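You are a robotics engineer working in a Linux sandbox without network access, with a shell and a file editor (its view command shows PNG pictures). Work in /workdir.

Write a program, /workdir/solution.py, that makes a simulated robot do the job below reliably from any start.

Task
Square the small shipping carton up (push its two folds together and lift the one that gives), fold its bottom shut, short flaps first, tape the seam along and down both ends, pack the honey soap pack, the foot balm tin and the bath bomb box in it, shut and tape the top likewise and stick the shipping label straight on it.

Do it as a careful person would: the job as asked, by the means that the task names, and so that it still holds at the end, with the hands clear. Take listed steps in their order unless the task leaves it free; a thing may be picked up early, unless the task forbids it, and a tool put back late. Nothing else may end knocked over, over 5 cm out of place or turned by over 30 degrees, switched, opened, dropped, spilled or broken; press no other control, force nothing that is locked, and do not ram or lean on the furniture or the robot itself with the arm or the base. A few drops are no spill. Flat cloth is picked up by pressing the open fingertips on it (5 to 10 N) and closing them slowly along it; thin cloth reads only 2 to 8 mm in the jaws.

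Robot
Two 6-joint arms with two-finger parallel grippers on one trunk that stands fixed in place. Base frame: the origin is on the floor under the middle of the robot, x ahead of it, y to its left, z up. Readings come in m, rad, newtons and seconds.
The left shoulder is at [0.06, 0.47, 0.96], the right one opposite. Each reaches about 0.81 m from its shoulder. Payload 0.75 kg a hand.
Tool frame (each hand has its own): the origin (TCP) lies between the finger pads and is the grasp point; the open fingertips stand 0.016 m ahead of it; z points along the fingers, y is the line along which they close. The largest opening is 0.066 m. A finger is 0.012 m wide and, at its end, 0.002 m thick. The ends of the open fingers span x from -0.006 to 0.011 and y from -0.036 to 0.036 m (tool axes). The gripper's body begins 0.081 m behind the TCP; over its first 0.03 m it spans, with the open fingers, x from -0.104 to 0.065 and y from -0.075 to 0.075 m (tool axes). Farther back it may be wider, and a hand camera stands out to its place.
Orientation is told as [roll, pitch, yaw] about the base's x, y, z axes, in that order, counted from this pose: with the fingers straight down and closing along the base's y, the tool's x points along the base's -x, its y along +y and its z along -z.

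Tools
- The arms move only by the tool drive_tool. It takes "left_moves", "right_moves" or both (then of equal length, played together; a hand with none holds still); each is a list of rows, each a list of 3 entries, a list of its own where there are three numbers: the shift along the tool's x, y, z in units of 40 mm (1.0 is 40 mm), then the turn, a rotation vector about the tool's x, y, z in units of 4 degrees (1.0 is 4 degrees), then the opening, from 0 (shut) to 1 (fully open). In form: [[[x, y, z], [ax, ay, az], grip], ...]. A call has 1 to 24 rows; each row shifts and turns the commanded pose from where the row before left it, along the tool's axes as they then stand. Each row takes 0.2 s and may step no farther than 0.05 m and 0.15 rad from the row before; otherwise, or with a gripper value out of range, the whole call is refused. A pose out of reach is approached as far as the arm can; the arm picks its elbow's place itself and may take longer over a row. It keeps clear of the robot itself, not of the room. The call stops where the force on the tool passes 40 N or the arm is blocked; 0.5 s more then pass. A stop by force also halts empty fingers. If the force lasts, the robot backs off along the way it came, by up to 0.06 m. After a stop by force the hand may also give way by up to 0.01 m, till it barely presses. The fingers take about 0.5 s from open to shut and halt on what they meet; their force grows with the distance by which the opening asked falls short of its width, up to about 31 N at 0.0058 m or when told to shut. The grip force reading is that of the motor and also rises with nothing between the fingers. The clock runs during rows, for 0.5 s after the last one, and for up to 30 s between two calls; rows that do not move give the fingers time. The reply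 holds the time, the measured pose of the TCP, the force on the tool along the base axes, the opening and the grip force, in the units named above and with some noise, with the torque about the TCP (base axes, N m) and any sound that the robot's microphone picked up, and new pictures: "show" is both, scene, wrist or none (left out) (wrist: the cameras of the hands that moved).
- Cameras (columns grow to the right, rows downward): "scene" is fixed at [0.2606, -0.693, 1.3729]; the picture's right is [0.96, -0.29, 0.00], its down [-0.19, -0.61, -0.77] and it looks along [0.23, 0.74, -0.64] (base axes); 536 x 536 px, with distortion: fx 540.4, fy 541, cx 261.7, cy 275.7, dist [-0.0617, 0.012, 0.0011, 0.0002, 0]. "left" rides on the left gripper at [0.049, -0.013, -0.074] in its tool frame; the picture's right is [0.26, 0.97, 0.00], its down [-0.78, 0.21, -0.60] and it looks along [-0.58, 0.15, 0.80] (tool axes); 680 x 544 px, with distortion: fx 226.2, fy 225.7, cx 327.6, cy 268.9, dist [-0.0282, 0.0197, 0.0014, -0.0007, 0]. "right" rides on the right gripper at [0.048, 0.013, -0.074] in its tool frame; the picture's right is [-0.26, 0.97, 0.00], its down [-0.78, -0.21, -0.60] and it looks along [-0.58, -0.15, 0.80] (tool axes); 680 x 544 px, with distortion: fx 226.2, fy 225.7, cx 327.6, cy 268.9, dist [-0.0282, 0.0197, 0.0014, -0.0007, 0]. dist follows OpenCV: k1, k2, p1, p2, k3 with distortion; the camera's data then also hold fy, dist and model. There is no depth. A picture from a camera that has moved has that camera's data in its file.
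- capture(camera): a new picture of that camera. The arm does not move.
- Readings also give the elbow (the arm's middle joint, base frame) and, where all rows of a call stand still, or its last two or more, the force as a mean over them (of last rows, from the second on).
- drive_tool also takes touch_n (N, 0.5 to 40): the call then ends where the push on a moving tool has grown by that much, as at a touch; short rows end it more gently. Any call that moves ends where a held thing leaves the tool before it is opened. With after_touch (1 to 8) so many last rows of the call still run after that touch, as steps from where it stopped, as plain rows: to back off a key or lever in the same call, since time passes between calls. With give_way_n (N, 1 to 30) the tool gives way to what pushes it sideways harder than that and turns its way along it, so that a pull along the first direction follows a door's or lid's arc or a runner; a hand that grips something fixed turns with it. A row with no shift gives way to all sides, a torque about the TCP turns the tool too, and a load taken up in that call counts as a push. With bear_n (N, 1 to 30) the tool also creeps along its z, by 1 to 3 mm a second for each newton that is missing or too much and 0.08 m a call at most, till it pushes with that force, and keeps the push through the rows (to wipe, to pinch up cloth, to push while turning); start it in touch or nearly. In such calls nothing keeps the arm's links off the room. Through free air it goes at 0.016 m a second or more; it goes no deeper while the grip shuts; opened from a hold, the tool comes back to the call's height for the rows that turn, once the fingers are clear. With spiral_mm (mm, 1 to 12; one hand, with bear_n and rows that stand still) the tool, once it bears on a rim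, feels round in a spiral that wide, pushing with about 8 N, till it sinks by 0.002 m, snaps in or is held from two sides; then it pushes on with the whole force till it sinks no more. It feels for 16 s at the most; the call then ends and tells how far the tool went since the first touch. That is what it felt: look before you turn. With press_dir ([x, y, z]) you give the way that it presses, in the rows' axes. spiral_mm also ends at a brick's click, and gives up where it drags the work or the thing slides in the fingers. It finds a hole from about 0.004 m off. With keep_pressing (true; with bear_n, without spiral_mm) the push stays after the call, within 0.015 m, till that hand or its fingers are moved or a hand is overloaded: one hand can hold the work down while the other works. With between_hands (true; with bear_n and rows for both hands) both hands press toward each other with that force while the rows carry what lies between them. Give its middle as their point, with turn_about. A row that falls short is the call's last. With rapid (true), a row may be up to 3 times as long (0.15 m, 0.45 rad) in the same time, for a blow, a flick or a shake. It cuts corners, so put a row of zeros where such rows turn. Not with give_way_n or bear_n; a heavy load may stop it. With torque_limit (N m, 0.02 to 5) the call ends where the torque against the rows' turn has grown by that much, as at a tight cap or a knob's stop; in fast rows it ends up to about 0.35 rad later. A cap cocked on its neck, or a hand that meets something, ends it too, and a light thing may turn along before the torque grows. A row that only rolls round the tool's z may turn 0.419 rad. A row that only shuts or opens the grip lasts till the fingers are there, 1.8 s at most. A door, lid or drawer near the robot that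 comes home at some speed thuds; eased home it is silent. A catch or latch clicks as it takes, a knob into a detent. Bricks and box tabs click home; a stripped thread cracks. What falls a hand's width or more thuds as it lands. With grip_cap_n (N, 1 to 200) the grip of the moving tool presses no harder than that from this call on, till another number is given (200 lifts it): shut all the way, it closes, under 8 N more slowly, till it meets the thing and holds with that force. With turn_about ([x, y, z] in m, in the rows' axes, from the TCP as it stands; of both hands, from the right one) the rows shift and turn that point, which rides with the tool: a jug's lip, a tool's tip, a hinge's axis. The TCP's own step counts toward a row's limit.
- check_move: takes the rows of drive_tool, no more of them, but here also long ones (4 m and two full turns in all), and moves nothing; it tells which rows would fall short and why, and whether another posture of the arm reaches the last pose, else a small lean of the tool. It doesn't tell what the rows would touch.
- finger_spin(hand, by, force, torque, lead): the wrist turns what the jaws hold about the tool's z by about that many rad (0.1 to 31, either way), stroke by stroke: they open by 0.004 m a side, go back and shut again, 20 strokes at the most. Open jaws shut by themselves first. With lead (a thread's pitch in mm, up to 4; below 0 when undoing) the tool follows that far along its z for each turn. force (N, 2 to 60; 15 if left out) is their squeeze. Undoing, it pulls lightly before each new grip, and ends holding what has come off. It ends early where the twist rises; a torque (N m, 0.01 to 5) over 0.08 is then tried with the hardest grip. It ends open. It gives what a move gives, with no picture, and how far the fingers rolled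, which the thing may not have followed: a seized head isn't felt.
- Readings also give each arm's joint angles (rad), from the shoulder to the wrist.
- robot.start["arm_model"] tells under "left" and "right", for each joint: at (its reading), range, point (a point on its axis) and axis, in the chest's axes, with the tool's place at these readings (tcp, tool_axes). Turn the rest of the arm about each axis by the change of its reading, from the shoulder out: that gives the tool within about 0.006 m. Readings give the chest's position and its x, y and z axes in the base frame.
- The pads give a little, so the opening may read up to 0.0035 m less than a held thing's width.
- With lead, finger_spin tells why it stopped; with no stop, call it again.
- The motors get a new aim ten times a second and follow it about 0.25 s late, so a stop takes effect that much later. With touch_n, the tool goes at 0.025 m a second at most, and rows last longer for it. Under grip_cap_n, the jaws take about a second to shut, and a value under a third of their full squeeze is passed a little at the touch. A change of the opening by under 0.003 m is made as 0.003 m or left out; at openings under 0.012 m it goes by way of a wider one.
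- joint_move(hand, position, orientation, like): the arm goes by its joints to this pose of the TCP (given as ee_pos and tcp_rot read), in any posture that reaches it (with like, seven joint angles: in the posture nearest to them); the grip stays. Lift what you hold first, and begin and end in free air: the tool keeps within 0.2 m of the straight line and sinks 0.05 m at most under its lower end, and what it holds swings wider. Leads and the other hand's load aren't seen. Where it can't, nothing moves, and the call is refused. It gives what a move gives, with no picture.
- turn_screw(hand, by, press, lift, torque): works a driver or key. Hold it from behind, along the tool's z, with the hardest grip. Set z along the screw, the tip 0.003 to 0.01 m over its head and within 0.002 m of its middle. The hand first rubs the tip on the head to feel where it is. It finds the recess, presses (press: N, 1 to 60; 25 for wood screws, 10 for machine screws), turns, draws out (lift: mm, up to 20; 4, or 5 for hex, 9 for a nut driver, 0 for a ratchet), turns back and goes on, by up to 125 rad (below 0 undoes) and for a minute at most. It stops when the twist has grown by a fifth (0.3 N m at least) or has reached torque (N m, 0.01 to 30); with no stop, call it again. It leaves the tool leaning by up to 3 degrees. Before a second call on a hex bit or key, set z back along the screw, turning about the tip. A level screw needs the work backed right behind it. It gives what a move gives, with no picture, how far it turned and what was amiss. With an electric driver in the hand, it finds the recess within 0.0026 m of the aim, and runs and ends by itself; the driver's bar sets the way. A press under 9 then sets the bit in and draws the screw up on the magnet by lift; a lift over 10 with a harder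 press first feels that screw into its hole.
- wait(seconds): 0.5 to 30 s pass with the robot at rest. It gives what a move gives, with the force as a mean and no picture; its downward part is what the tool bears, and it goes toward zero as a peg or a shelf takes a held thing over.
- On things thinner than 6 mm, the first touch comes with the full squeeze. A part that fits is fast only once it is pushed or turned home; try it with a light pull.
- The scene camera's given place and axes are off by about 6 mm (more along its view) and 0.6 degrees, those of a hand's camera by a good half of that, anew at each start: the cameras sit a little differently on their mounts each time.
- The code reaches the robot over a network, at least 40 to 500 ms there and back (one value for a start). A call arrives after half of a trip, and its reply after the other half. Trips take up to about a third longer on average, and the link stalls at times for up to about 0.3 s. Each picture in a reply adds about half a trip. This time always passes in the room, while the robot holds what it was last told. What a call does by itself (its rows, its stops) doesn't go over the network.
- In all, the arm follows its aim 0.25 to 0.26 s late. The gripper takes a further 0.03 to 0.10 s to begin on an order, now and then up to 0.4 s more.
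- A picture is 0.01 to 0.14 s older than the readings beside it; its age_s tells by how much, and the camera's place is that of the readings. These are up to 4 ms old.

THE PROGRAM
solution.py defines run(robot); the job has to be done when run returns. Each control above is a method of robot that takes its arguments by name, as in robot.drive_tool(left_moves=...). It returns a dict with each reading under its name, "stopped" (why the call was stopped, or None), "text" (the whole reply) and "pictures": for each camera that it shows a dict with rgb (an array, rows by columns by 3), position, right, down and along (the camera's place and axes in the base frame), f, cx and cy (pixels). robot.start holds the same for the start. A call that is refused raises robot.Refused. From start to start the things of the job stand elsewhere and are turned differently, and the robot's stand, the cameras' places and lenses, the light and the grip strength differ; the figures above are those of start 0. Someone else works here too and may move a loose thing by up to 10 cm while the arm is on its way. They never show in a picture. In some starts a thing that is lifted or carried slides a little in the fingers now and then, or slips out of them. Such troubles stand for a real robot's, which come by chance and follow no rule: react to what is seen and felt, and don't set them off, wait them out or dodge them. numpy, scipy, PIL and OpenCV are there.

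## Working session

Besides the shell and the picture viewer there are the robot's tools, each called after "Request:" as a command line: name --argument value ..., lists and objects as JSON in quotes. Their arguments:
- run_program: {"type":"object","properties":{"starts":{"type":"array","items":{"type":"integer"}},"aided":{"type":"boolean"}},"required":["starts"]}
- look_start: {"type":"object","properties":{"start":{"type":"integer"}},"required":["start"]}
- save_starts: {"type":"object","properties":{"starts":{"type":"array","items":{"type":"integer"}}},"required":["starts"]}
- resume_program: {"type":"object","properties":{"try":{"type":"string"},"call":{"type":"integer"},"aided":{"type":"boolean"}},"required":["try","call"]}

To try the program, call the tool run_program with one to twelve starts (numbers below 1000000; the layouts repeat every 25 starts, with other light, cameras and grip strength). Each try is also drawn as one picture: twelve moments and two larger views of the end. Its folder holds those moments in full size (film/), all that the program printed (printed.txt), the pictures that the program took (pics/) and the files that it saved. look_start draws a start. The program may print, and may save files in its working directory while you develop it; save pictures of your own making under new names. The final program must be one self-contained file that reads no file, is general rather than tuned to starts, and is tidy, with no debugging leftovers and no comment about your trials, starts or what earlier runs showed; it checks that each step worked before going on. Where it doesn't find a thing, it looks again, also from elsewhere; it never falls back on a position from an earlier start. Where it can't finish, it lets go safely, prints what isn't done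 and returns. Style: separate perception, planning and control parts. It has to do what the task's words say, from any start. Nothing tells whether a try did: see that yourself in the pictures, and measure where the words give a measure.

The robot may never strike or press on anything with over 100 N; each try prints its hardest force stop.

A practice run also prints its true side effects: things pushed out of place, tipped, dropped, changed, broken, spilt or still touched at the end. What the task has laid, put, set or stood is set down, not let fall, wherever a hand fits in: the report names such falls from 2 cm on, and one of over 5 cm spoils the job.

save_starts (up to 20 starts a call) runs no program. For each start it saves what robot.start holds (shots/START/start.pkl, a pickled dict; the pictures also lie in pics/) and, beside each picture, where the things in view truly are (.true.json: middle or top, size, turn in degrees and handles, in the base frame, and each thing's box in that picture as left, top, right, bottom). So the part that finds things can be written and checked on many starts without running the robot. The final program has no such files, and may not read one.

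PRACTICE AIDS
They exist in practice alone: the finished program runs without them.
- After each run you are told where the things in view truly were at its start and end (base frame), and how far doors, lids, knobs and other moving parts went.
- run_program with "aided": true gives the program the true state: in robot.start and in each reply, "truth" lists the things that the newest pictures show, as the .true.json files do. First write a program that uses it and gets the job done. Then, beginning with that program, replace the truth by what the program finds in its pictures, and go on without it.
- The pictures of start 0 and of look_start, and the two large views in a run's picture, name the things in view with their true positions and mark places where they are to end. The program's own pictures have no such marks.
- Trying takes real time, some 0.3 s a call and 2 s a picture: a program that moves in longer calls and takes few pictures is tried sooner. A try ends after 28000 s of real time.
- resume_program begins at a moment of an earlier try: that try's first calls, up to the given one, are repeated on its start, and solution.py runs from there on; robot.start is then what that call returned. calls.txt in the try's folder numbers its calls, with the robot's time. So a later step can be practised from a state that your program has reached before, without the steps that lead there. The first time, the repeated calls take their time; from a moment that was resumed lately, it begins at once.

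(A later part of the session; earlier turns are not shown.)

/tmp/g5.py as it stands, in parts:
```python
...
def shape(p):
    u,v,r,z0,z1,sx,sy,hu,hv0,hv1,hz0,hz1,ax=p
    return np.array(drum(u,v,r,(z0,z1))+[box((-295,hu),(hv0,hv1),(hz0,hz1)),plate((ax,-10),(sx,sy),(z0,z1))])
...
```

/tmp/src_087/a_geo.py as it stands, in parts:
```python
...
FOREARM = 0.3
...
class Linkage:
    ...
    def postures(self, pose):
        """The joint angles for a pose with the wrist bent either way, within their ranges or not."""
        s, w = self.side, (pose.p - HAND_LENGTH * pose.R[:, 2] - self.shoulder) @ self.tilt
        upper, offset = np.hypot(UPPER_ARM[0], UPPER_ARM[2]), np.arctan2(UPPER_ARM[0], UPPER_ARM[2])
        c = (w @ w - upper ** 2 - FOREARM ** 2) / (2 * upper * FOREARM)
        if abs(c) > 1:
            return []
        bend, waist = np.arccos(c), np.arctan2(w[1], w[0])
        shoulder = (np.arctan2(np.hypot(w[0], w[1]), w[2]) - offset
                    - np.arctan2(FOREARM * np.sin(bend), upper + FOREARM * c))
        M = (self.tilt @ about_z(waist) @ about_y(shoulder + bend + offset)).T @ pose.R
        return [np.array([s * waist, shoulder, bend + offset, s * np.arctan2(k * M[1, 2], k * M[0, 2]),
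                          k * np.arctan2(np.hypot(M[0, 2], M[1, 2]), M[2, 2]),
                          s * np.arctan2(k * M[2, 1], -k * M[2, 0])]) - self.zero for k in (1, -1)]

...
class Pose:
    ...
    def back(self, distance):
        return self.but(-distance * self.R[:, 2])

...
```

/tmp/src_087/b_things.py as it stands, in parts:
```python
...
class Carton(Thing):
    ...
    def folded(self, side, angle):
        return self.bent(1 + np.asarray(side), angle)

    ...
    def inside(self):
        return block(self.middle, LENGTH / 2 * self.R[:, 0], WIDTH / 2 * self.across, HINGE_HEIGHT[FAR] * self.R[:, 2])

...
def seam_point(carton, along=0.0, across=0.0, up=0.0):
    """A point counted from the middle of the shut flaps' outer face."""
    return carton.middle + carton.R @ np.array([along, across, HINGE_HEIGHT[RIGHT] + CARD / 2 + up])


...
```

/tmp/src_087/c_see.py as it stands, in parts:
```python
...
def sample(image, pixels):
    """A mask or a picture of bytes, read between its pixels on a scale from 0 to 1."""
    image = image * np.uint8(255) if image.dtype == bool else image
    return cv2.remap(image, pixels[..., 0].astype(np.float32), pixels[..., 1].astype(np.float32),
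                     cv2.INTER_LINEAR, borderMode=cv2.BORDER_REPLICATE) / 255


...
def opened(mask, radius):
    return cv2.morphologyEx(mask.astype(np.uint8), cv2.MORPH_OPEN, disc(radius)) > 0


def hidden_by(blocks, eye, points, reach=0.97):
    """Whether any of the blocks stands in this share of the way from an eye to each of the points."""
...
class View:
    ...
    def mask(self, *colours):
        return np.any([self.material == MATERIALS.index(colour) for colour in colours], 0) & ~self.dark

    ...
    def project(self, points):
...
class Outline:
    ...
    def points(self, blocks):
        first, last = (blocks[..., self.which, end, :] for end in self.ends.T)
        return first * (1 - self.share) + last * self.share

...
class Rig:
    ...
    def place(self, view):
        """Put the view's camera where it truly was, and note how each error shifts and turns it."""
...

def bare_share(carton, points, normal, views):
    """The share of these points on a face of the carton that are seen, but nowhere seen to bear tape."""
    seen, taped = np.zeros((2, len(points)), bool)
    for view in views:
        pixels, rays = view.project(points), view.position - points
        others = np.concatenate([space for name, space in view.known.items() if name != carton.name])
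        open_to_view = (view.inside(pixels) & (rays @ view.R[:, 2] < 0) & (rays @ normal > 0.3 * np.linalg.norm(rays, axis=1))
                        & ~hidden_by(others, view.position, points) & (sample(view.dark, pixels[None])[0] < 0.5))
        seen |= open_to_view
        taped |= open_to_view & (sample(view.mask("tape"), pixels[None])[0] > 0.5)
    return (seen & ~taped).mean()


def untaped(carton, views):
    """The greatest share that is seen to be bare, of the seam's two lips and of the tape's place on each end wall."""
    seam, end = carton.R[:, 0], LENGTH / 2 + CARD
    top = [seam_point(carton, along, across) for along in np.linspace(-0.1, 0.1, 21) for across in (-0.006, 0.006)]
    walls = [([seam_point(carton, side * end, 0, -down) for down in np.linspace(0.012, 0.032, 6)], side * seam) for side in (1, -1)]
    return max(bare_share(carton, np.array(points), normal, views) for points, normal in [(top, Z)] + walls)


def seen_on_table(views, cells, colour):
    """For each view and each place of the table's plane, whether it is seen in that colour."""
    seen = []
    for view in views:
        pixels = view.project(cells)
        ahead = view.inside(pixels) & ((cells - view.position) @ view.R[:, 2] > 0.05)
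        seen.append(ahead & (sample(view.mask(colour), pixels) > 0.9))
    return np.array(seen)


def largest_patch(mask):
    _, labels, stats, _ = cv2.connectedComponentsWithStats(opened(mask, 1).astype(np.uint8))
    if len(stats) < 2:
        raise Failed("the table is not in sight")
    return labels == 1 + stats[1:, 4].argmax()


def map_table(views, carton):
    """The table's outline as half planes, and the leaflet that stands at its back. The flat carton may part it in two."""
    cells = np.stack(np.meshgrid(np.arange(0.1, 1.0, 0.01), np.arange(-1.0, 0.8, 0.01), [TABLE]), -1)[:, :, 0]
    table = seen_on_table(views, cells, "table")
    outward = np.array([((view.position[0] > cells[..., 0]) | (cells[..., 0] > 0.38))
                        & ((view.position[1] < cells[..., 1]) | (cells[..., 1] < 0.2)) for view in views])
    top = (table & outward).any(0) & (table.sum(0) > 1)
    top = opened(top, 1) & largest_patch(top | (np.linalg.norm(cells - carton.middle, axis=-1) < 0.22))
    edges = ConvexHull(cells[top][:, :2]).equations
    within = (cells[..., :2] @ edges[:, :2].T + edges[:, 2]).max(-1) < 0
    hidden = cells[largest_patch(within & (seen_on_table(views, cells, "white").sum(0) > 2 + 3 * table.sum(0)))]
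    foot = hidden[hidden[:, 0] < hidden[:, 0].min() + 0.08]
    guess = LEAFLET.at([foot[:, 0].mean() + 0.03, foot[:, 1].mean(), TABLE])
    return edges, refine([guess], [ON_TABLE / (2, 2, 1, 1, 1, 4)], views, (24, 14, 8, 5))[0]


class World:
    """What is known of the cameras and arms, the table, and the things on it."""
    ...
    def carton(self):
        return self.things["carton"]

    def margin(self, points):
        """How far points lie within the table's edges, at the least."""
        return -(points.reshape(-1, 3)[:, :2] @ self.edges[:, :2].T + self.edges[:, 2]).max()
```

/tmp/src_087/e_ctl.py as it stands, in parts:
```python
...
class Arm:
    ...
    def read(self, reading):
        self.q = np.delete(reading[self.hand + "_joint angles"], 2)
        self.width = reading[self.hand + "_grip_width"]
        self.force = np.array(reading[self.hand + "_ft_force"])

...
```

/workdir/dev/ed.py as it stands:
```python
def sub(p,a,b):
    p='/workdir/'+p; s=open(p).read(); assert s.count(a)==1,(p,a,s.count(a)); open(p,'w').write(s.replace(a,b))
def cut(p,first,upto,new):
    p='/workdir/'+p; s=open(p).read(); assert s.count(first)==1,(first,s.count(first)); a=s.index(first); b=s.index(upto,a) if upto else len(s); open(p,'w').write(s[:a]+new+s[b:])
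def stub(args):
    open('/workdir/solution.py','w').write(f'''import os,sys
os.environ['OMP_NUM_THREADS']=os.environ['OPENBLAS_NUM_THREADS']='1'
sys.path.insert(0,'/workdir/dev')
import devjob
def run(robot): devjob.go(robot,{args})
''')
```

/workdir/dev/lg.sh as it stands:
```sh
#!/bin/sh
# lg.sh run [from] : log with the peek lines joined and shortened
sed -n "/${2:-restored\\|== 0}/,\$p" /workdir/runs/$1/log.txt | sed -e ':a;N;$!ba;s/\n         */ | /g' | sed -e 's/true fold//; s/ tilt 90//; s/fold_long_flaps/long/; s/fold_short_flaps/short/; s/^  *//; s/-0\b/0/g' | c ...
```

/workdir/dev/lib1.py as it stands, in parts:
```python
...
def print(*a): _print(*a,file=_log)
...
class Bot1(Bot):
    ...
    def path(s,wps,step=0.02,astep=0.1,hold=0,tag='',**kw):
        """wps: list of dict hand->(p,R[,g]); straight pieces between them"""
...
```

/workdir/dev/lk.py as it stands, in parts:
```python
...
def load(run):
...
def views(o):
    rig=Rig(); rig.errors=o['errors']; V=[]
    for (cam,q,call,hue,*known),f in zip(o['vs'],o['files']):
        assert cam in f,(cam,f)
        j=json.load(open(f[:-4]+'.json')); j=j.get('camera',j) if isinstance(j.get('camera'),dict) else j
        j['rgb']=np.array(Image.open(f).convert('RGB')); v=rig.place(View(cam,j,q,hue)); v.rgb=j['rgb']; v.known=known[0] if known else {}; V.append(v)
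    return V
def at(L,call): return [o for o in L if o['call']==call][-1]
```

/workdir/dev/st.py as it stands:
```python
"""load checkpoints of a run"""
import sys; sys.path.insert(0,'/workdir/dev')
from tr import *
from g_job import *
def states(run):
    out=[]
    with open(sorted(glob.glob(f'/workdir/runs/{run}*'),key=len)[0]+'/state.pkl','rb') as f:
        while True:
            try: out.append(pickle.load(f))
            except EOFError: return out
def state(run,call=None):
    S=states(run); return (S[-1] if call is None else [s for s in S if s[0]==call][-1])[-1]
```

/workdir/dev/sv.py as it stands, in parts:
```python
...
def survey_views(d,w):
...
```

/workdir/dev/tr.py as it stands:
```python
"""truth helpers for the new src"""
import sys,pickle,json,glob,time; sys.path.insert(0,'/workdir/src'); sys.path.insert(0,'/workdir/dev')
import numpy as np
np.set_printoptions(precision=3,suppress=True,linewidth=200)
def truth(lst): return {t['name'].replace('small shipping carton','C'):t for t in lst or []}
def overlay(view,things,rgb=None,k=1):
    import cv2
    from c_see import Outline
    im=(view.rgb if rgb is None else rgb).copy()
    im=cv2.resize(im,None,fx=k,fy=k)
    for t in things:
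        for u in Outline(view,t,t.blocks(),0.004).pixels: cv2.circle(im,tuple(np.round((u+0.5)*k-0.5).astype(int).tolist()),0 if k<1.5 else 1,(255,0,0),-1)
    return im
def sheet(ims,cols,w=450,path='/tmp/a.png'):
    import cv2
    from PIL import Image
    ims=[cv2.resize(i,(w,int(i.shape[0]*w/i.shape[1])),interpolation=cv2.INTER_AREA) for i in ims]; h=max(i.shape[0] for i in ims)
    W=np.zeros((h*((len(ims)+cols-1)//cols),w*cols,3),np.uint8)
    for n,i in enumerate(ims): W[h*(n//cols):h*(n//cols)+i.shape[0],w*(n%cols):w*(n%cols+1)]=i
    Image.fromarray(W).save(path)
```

View /tmp/a.png

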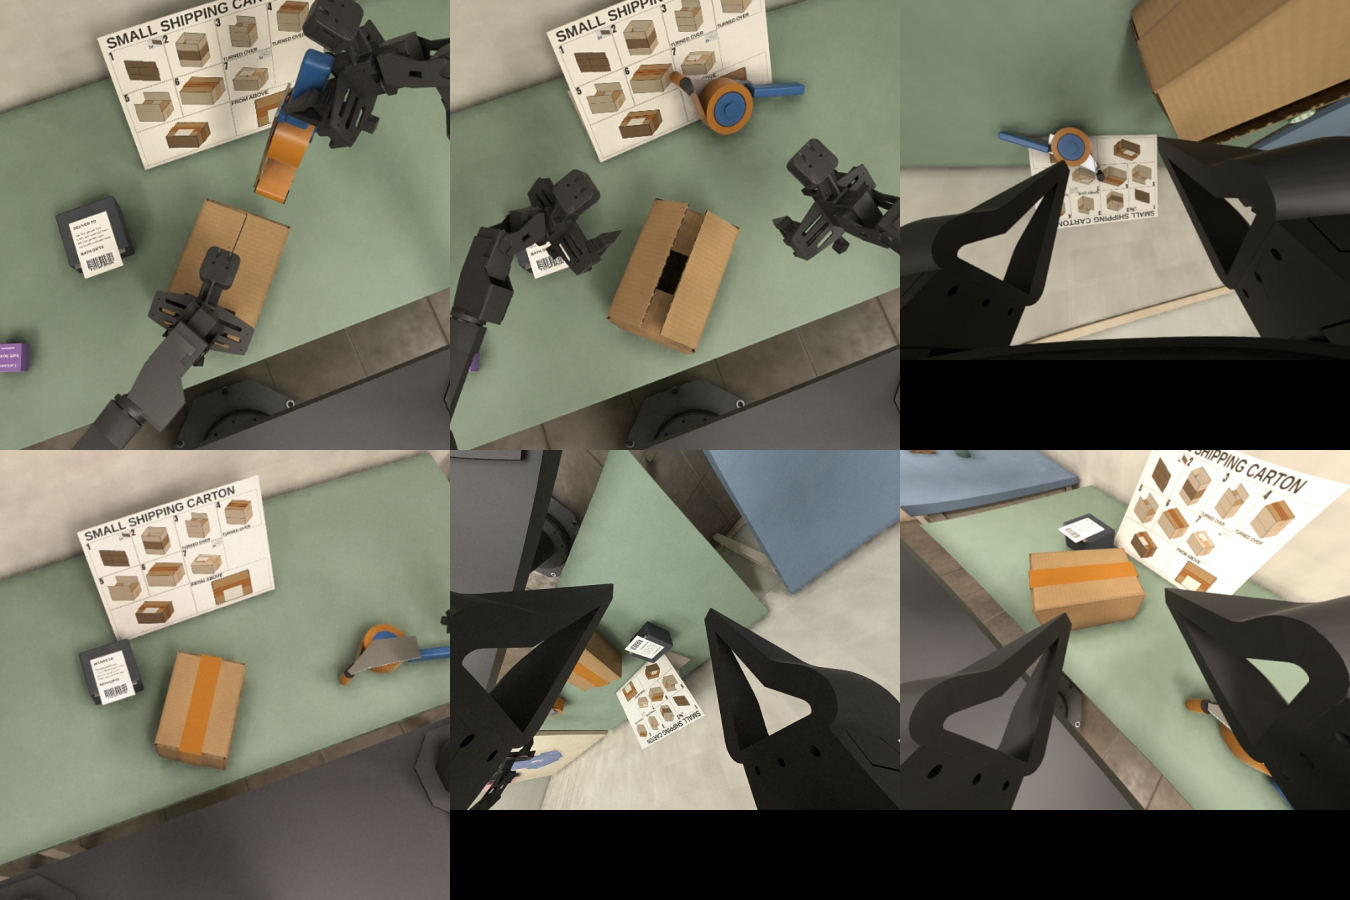

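```bash
cd /workdir && export OMP_NUM_THREADS=1 && grep -h untaped runs/087_start*/log.txt | tr '\n' ' '; cat > /tmp/g.py <<'E'
import sys; sys.path.insert(0,'/workdir/dev')
from lk import *
L=load('087_start17'); ims=[]
cs=[l for l in L if l['name']=='locate' and l['result'] is not None and l['result'].name=='carton' and 1275<l['call']<1420]
print([l['call'] for l in cs])
l=cs[0]; V=views(l); c=l['result'].folded([RIGHT,LEFT],90); print(untaped(c,V))
seam,end=c.R[:,0],LENGTH/2+CARD
for side in (1,-1):
    P=np.array([seam_point(c, side * end, 0, -down) for down in np.linspace(0.012, 0.032, 6)]); print(side,[bare_share(c,P,side*seam,[v]) for v in V])
    for v in V:
        px=v.project(P); r=v.position-P[0]
        if v.inside(px).all() and r@(side*seam)>0:
            print(v.camera,round(r@(side*seam)/np.linalg.norm(r),2),[MATERIALS[v.material[int(y),int(x)]] for x,y in px],v.hue[int(px[3,1]),int(px[3,0])],v.dark[int(px[3,1]),int(px[3,0])])
            x,y=px.mean(0).astype(int); im=cv2.resize(v.rgb[max(0,y-50):y+50,max(0,x-50):x+50],None,fx=4,fy=4)
            for p in px: cv2.circle(im,tuple(((p-(max(0,x-50),max(0,y-50)))*4+2).astype(int).tolist()),2,(0,0,255),-1)
            ims.append(im)
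sheet(ims,3,350)
E
python3 /tmp/g.py
```

```text
  untaped 0.00   untaped 0.00   untaped 0.00   untaped 0.00   untaped 0.00   untaped 0.83   untaped 0.83   untaped 0.67   untaped 0.50   untaped 0.83   untaped 0.83   untaped 0.83   untaped 0.83   untaped 0.00   untaped 0.33   untaped 0.00   untaped 0.00   untaped 0.00   untaped 0.00 [1294, 1336, 1395]
0.8333333333333334
1 [np.float64(0.0), np.float64(0.0), np.float64(0.0)]
-1 [np.float64(0.0), np.float64(0.8333333333333334), np.float64(0.0)]
scene 0.23 ['card', 'card', 'card', 'card', 'card', 'card'] [39 34] False
left 0.34 ['tape', 'card', 'card', 'card', 'card', 'card'] [44 43] False
```

View /tmp/a.png

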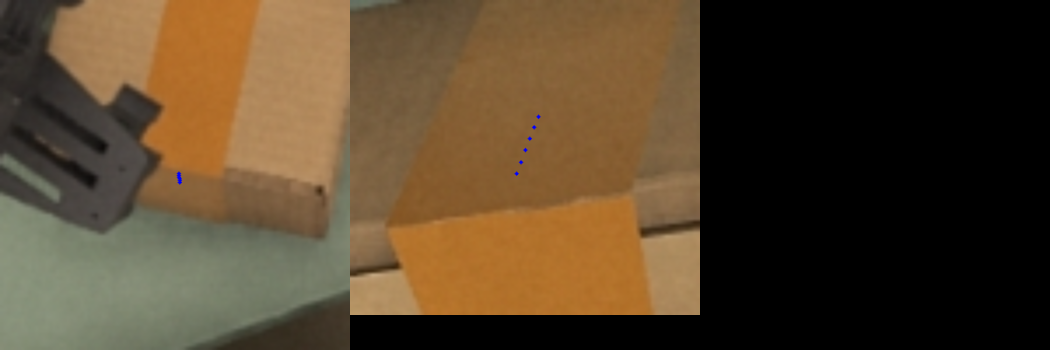

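```bash
cd /workdir && export OMP_NUM_THREADS=1 && PYTHONPATH=dev python3 - <<'E'
from ed import *
# tape check, relative
cut('src/c_see.py','def bare_share(','def untaped(','''def warmth(view, points):
    """How far red outweighs blue at these points."""
    columns, rows = np.clip(np.round(view.project(points)), 0, np.array(view.dark.shape[::-1]) - 1).astype(int).T
    return view.hue[rows, columns].sum(1) / 100


def bare_share(carton, points, normal, views):
    """The share of these points on a face of the carton that are seen, but nowhere seen warmer than the card beside them."""
    seen, taped = np.zeros((2, len(points)), bool)
    for view in views:
        pixels, rays = view.project(points), view.position - points
        others = np.concatenate([space for name, space in view.known.items() if name != carton.name])
        open_to_view = (view.inside(pixels) & (rays @ view.R[:, 2] < 0) & (rays @ normal > 0.3 * np.linalg.norm(rays, axis=1))
                        & ~hidden_by(others, view.position, points) & (sample(view.dark, pixels[None])[0] < 0.5))
        beside = np.maximum(*(warmth(view, points + aside * carton.across) for aside in (0.045, -0.045)))
        seen |= open_to_view
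        taped |= open_to_view & (warmth(view, points) > np.maximum(beside, 0.3) + 0.2)
    return (seen & ~taped).mean()


''')
# table map
sub('src/c_see.py','''        seen.append(ahead & (sample(view.mask(colour), pixels) > 0.9))''','''        true_hue = colour != "table" or np.abs(view.hue).max(2) < 16
        seen.append(ahead & (sample(view.mask(colour) & true_hue, pixels) > 0.9))''')
sub('src/c_see.py','''    top = opened(top, 1) & largest_patch(''','''    top[np.logical_or.accumulate((cells[:, 0, 1] > 0.25) & (top.sum(1) < 0.3 * top.sum(1).max()))] = False
    top = opened(top, 1) & largest_patch(''')
sub('src/c_see.py','''    """The table's outline as half planes, and the leaflet that stands at its back. The flat carton may part it in two."""
''','''    """The table's outline as half planes, and the leaflet that stands at its back.

    The flat carton may part the table in two; a gap on the left ends it, though another may stand beside it.
    """
''')
sub('src/a_geo.py','''        c = (w @ w - upper ** 2 - FOREARM ** 2) / (2 * upper * FOREARM)
        if abs(c) > 1:''','''        c = max(-1.0, (w @ w - upper ** 2 - FOREARM ** 2) / (2 * upper * FOREARM))
        if c > 1:''')
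E
cat > /tmp/g.py <<'E'
import sys; sys.path.insert(0,'/workdir/dev')
from sv import *
import c_see
def one(d):
    w=World(); V,n=survey_views(d,w); S=pickle.load(open(d+'/state.pkl','rb'))[-1]['world']; w.rig=S.rig
    for v in V: w.rig.place(v)
    try: w.edges,leaf=map_table(V,S.carton)
    except Failed as e: print(d,e); return
    def ext(w):
        ys=[y for y in np.arange(-1,.8,.005) if w.margin(np.array([.5,y,0]))>0]; xs=[x for x in np.arange(0,1.1,.005) if w.margin(np.array([x,-.1,0]))>0]
        return 'y %.2f..%.2f x %.2f..%.2f'%(min(ys),max(ys),min(xs),max(xs))
    print(d[-11:],ext(w),'| was',ext(S),'leaflet moved %.0f'%(1e3*np.linalg.norm(leaf.p-S.leaflet.p)),flush=True)
import multiprocessing as mp
mp.Pool(2).map(one,sorted(glob.glob('/workdir/runs/08[47]_*')+glob.glob('/workdir/runs/072_*')),1)
E
time python3 /tmp/g.py 2>&1 | sort -t't' -k3n | cut -c1-100
```

```text
                                                    ~~~~^^^^^^^^^^^^^^^^^^^^^
                    ~~~~^^^^^^^^^^^^^^^
           ~~~~~~~~~~~~~~~~~~~~~~~~~~~~~~~~~~~~~~~~~~~~~~~~~~~~~~~^^
    mp.Pool(2).map(one,sorted(glob.glob('/workdir/runs/08[47]_*')+glob.glob('/workdir/runs/072_*')),
    raise self._value
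    result = (True, func(*args, **kwds))
    return list(map(*args))
    return self._map_async(func, iterable, mapstar, chunksize).get()
    w=World(); V,n=survey_views(d,w); S=pickle.load(open(d+'/state.pkl','rb'))[-1]['world']; w.rig=S
    ~~~~~~~~~~~~~~^^^^^^^^^^^^^^^^^^^^^^^^^^^^^^^^^^^^^^^^^^^^^^^^^^^^^^^^^^^^^^^^^^^^^^^^^^^^^^^^^^
  File "/tmp/g.py", line 14, in <module>
  File "/tmp/g.py", line 5, in one
"""
"""
/072_start0 y -0.87..0.54 x 0.32..0.98 | was y -0.87..0.55 x 0.32..0.98 leaflet moved 0
FileNotFoundError: [Errno 2] No such file or directory: '/workdir/runs/072_start20/state.pkl'
FileNotFoundError: [Errno 2] No such file or directory: '/workdir/runs/072_start20/state.pkl'
The above exception was the direct cause of the following exception:
Traceback (most recent call last):
Traceback (most recent call last):
multiprocessing.pool.RemoteTraceback: 
/072_start1 y -0.95..0.44 x 0.29..0.97 | was y -0.95..0.45 x 0.29..0.97 leaflet moved 0
/072_start2 y -0.92..0.49 x 0.28..0.96 | was y -0.92..0.49 x 0.28..0.96 leaflet moved 0
/084_start3 y -0.91..0.49 x 0.28..0.97 | was y -0.91..0.49 x 0.28..0.97 leaflet moved 0
/087_start3 y -0.91..0.49 x 0.28..0.97 | was y -0.91..0.50 x 0.28..0.96 leaflet moved 0
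/072_start4 y -0.98..0.43 x 0.33..0.98 | was y -0.98..0.44 x 0.33..0.98 leaflet moved 0
/084_start4 y -0.98..0.43 x 0.33..0.98 | was y -0.98..0.44 x 0.33..0.98 leaflet moved 0
/072_start5 y -0.99..0.39 x 0.23..0.93 | was y -0.99..0.41 x 0.23..0.93 leaflet moved 0
/084_start5 y -0.99..0.39 x 0.23..0.92 | was y -0.99..0.41 x 0.23..0.92 leaflet moved 0
/084_start6 y -0.99..0.40 x 0.28..0.96 | was y -0.99..0.40 x 0.28..0.96 leaflet moved 0
/087_start6 y -0.99..0.39 x 0.28..0.96 | was y -0.99..0.40 x 0.28..0.96 leaflet moved 0
084_start10 y -0.99..0.38 x 0.18..0.86 | was y -0.99..0.40 x 0.18..0.86 leaflet moved 0
087_start10 y -0.99..0.38 x 0.18..0.86 | was y -0.99..0.40 x 0.18..0.86 leaflet moved 0
087_start11 y -0.92..0.48 x 0.18..0.86 | was y -0.93..0.49 x 0.18..0.86 leaflet moved 0
072_start12 y -0.92..0.49 x 0.27..0.96 | was y -0.92..0.51 x 0.27..0.96 leaflet moved 0
084_start12 y -0.92..0.49 x 0.27..0.96 | was y -0.92..0.50 x 0.27..0.96 leaflet moved 0
072_start13 y -0.92..0.49 x 0.28..0.96 | was y -0.24..0.49 x 0.28..0.96 leaflet moved 0
084_start13 y -0.92..0.49 x 0.27..0.96 | was y -0.92..0.49 x 0.27..0.96 leaflet moved 0
084_start14 y -0.96..0.44 x 0.23..0.92 | was y -0.96..0.45 x 0.23..0.92 leaflet moved 0
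087_start15 y -0.91..0.49 x 0.28..0.96 | was y -0.91..0.49 x 0.28..0.96 leaflet moved 0
087_start16 y -0.92..0.49 x 0.28..0.96 | was y -0.92..0.50 x 0.28..0.96 leaflet moved 0
084_start17 y -0.87..0.54 x 0.23..0.93 | was y -0.87..0.55 x 0.23..0.93 leaflet moved 0
087_start17 y -0.87..0.54 x 0.23..0.93 | was y -0.87..0.55 x 0.23..0.93 leaflet moved 0
072_start18 y -0.99..0.39 x 0.27..0.96 | was y -0.99..0.40 x 0.27..0.96 leaflet moved 0
087_start19 y -0.87..0.54 x 0.23..0.92 | was y -0.87..0.79 x 0.23..0.92 leaflet moved 0
084_start21 y -0.86..0.54 x 0.38..0.98 | was y -0.86..0.55 x 0.38..0.98 leaflet moved 0
087_start21 y -0.85..0.54 x 0.38..0.98 | was y -0.85..0.56 x 0.38..0.98 leaflet moved 0
084_start22 y -0.99..0.39 x 0.18..0.86 | was y -0.99..0.40 x 0.18..0.86 leaflet moved 0
087_start22 y -0.99..0.40 x 0.18..0.86 | was y -0.99..0.79 x 0.18..0.86 leaflet moved 0
084_start23 y -0.99..0.39 x 0.18..0.86 | was y -0.99..0.40 x 0.18..0.86 leaflet moved 0
087_start23 y -0.99..0.39 x 0.18..0.86 | was y -0.99..0.40 x 0.18..0.86 leaflet moved 0
087_start24 y -0.87..0.54 x 0.33..0.98 | was y -0.87..0.55 x 0.33..0.98 leaflet moved 0
real	0m38.013s
user	1m7.621s
sys	0m5.218s
```

```bash
cd /workdir && export OMP_NUM_THREADS=1 && cat > /tmp/g2.py <<'E'
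import sys; sys.path.insert(0,'/workdir/dev')
from lk import *
import re
for d in sorted(glob.glob('/workdir/runs/08[47]_*')):
    t=open(d+'/log.txt').read(); calls=[(int(a),b) for a,b in re.findall(r'locate #(\d+)[^\n]*\n  untaped ([\d.]+)',t)]
    if not calls: continue
    try: L=load(d.split('/')[-1])
    except Exception as e: print(d,e); continue
    o=[]
    for c,b in calls:
        l=at(L,c); o.append('%s>%.2f'%(b,untaped(l['result'].folded([RIGHT,LEFT],90),views(l))))
    pre=[l for l in L if l['name']=='locate' and l['result'] is not None and l['result'].name=='carton' and 45<min(l['result'].angles[1:3])<70]
    print(d[-11:],*o,'| untaped ones:',*['%.2f'%untaped(l['result'].folded([RIGHT,LEFT],90),views(l)) for l in pre[:2]])
E
python3 /tmp/g2.py; sh dev/lg.sh 087_start22 '== 2' 130 | grep -E "^==|ready|locate|FAILED" | head -30;  sh dev/lg.sh 087_start23 '== 2' 130 | grep -E "^==|ready|locate|FAILED"
```

```text
084_start13 0.00>0.00 0.00>0.00 | untaped ones: 1.00 0.00
084_start14 1.00>1.00 0.00>0.00 1.00>1.00 0.17>0.00 | untaped ones: 1.00 1.00
/084_start3 0.00>0.00 | untaped ones: 1.00 1.00
087_start11 0.00>0.00 0.00>0.00 | untaped ones: 1.00 1.00
087_start16 0.00>0.00 0.00>0.00 | untaped ones: 1.00 1.00
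087_start17 0.00>0.00 0.83>0.00 0.83>0.00 0.67>0.00 0.50>0.00 0.83>0.00 0.83>0.00 0.83>0.00 0.83>0.00 | untaped ones: 1.00 1.00
087_start19 0.00>0.00 0.33>0.00 | untaped ones: 1.00 0.00
/087_start3 0.00>0.00 0.00>0.00 | untaped ones: 1.00 1.00
/087_start6 0.00>0.00 0.00>0.00 | untaped ones: 1.00 1.00
== 2 square the carton up #364 t545 cpu50
ready for bring #373 right room 8 to [354 -307 745] -90
locate #386 t589 carton [326 -295 746] az-80.7 [1 0 -1 0 0] err[3 0 -1]~1  2.0 [0 0 ? 0] [0 0 ? 0] yaw ? tilt ? agree 0.98 1s
ready for bring #398 right room 12 to [346 -292 746] -90
locate #413 t620 carton [352 -292 745] az-88.2 [1 0 -1 -1 0] err[3 1 -1]~2  2.0 [0 0 ? 0] [0 0 ? 0] yaw -88.0 tilt 0 agree 0.98 1s
ready for bring #423 right room 12 to [335 -125 745] -88
locate #437 t650 carton [333 -130 745] az-101.8 [1 0 -1 -1 0] err[2 0 -1]~1  2.0 [0 0 ? 0] [0 0 ? 0] yaw -102.0 tilt 0 agree 0.92 
ready for bring #446 right room 8 to [353 -118 745] -90
locate #458 t672 carton [366 -111 745] az-94.9 [1 0 -1 -1 1] err[3 1 -2]~1  2.0 [0 0 ? 0] [0 0 ? 0] yaw ? tilt ? agree 0.93 1s
ready for bring #469 left room 8 to [354 -110 745] -90
locate #481 t695 carton [346 -111 745] az-92.5 [1 0 -1 -1 1] err[2 2 -1]~1  2.0 [0 0 ? 0] [0 0 ? 0] yaw -93.0 tilt 0 agree 0.96 1s
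ready for bring #494 right room 8 to [340 -115 746] -90
locate #507 t727 carton [338 -118 745] az-90.5 [0 1 -1 -1 1] err[2 0 -2]~2  2.0 [0 0 ? 0] [0 0 ? 0] yaw -91.0 tilt 0 agree 0.98 1s
ready for square_up #525 right room 12 
locate #541 t773 carton [334 -111 767] az-91.1 [18 1 -1 -1 1] err[1 1 -2]~1  19.4 [0 0 0 0] [0 0 0 0] yaw -91.0 tilt 0 agree 0.94 
ready for square_up #559 right room 7 
locate #576 t829 carton [335 -40 817] az-91.1 [81 1 0 0 2] err[1 1 -1]~1  80.7 [0 0 0 0] [0 0 0 0] yaw -91.0 tilt 0 agree 0.89 2s
== 3 stand it up #576 t829 cpu91
!! FAILED the work is out of reach make_way:153 < ready:163 < ready:110 < bring:292 < stand_up:71 #587
locate #602 t918 carton [335 -40 817] az-91.2 [80 1 -1 1 2] err[1 1 -1]~1  80.7 [0 0 0 0] [0 0 0 0] yaw -91.0 tilt 0 agree 0.83 1s
!! FAILED the work is out of reach make_way:153 < ready:163 < ready:110 < bring:292 < stand_up:71 #602
locate #615 t960 carton [335 -40 817] az-91.2 [80 2 -1 1 2] err[1 1 -1]~1  80.7 [0 0 0 0] [? 0 0 0] yaw -91.0 tilt 0 agree 0.84 1s
!! FAILED the work is out of reach make_way:153 < ready:163 < ready:110 < bring:292 < stand_up:71 #615
locate #628 t1003 carton [335 -40 817] az-91.2 [80 2 -1 2 2] err[1 1 -1]~1  80.7 [0 0 0 0] [? 0 0 0] yaw -91.0 tilt 0 agree 0.83 1
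!! FAILED the work is out of reach make_way:153 < ready:163 < ready:110 < bring:292 < stand_up:71 #628
== end #628 t1003 cpu634
== 2 square the carton up #163 t242 cpu27
ready for bring #171 right room 8 to [318 -253 745] -89
locate #184 t291 carton [318 -252 745] az-89.3 [1 0 0 0 0] err[1 0 -2]~2  2.0 [0 0 ? 0] [0 0 ? 0] yaw -89.0 tilt 0 agree 0.91 1s
ready for square_up #204 right room 8 
locate #220 t346 carton [312 -245 766] az-89.6 [17 0 0 0 1] err[1 -2 -2]~3  19.1 [0 0 0 0] [0 0 0 0] yaw -90.0 tilt 0 agree 0.93 1
ready for square_up #234 right room 5 
locate #250 t393 carton [314 -175 817] az-89.7 [81 0 1 0 0] err[2 -1 0]~1  80.6 [0 0 0 0] [? 0 0 0] yaw -89.0 tilt 0 agree 0.90 2s
== 3 stand it up #250 t393 cpu57
```

```bash
cd /workdir && wc -l src/* && ls runs | tail -5 && cat dev/ed.py && cat dev/st.py && cat dev/lg.sh
```

```text
      0 src/__pycache__
    171 src/a_geo.py
    274 src/b_things.py
    491 src/c_see.py
    452 src/d_plan.py
    364 src/d_ways.py
    227 src/e_ctl.py
    296 src/f_work.py
    408 src/g_job.py
      5 src/head.txt
   2688 totalwc: src/__pycache__: Is a directory
```

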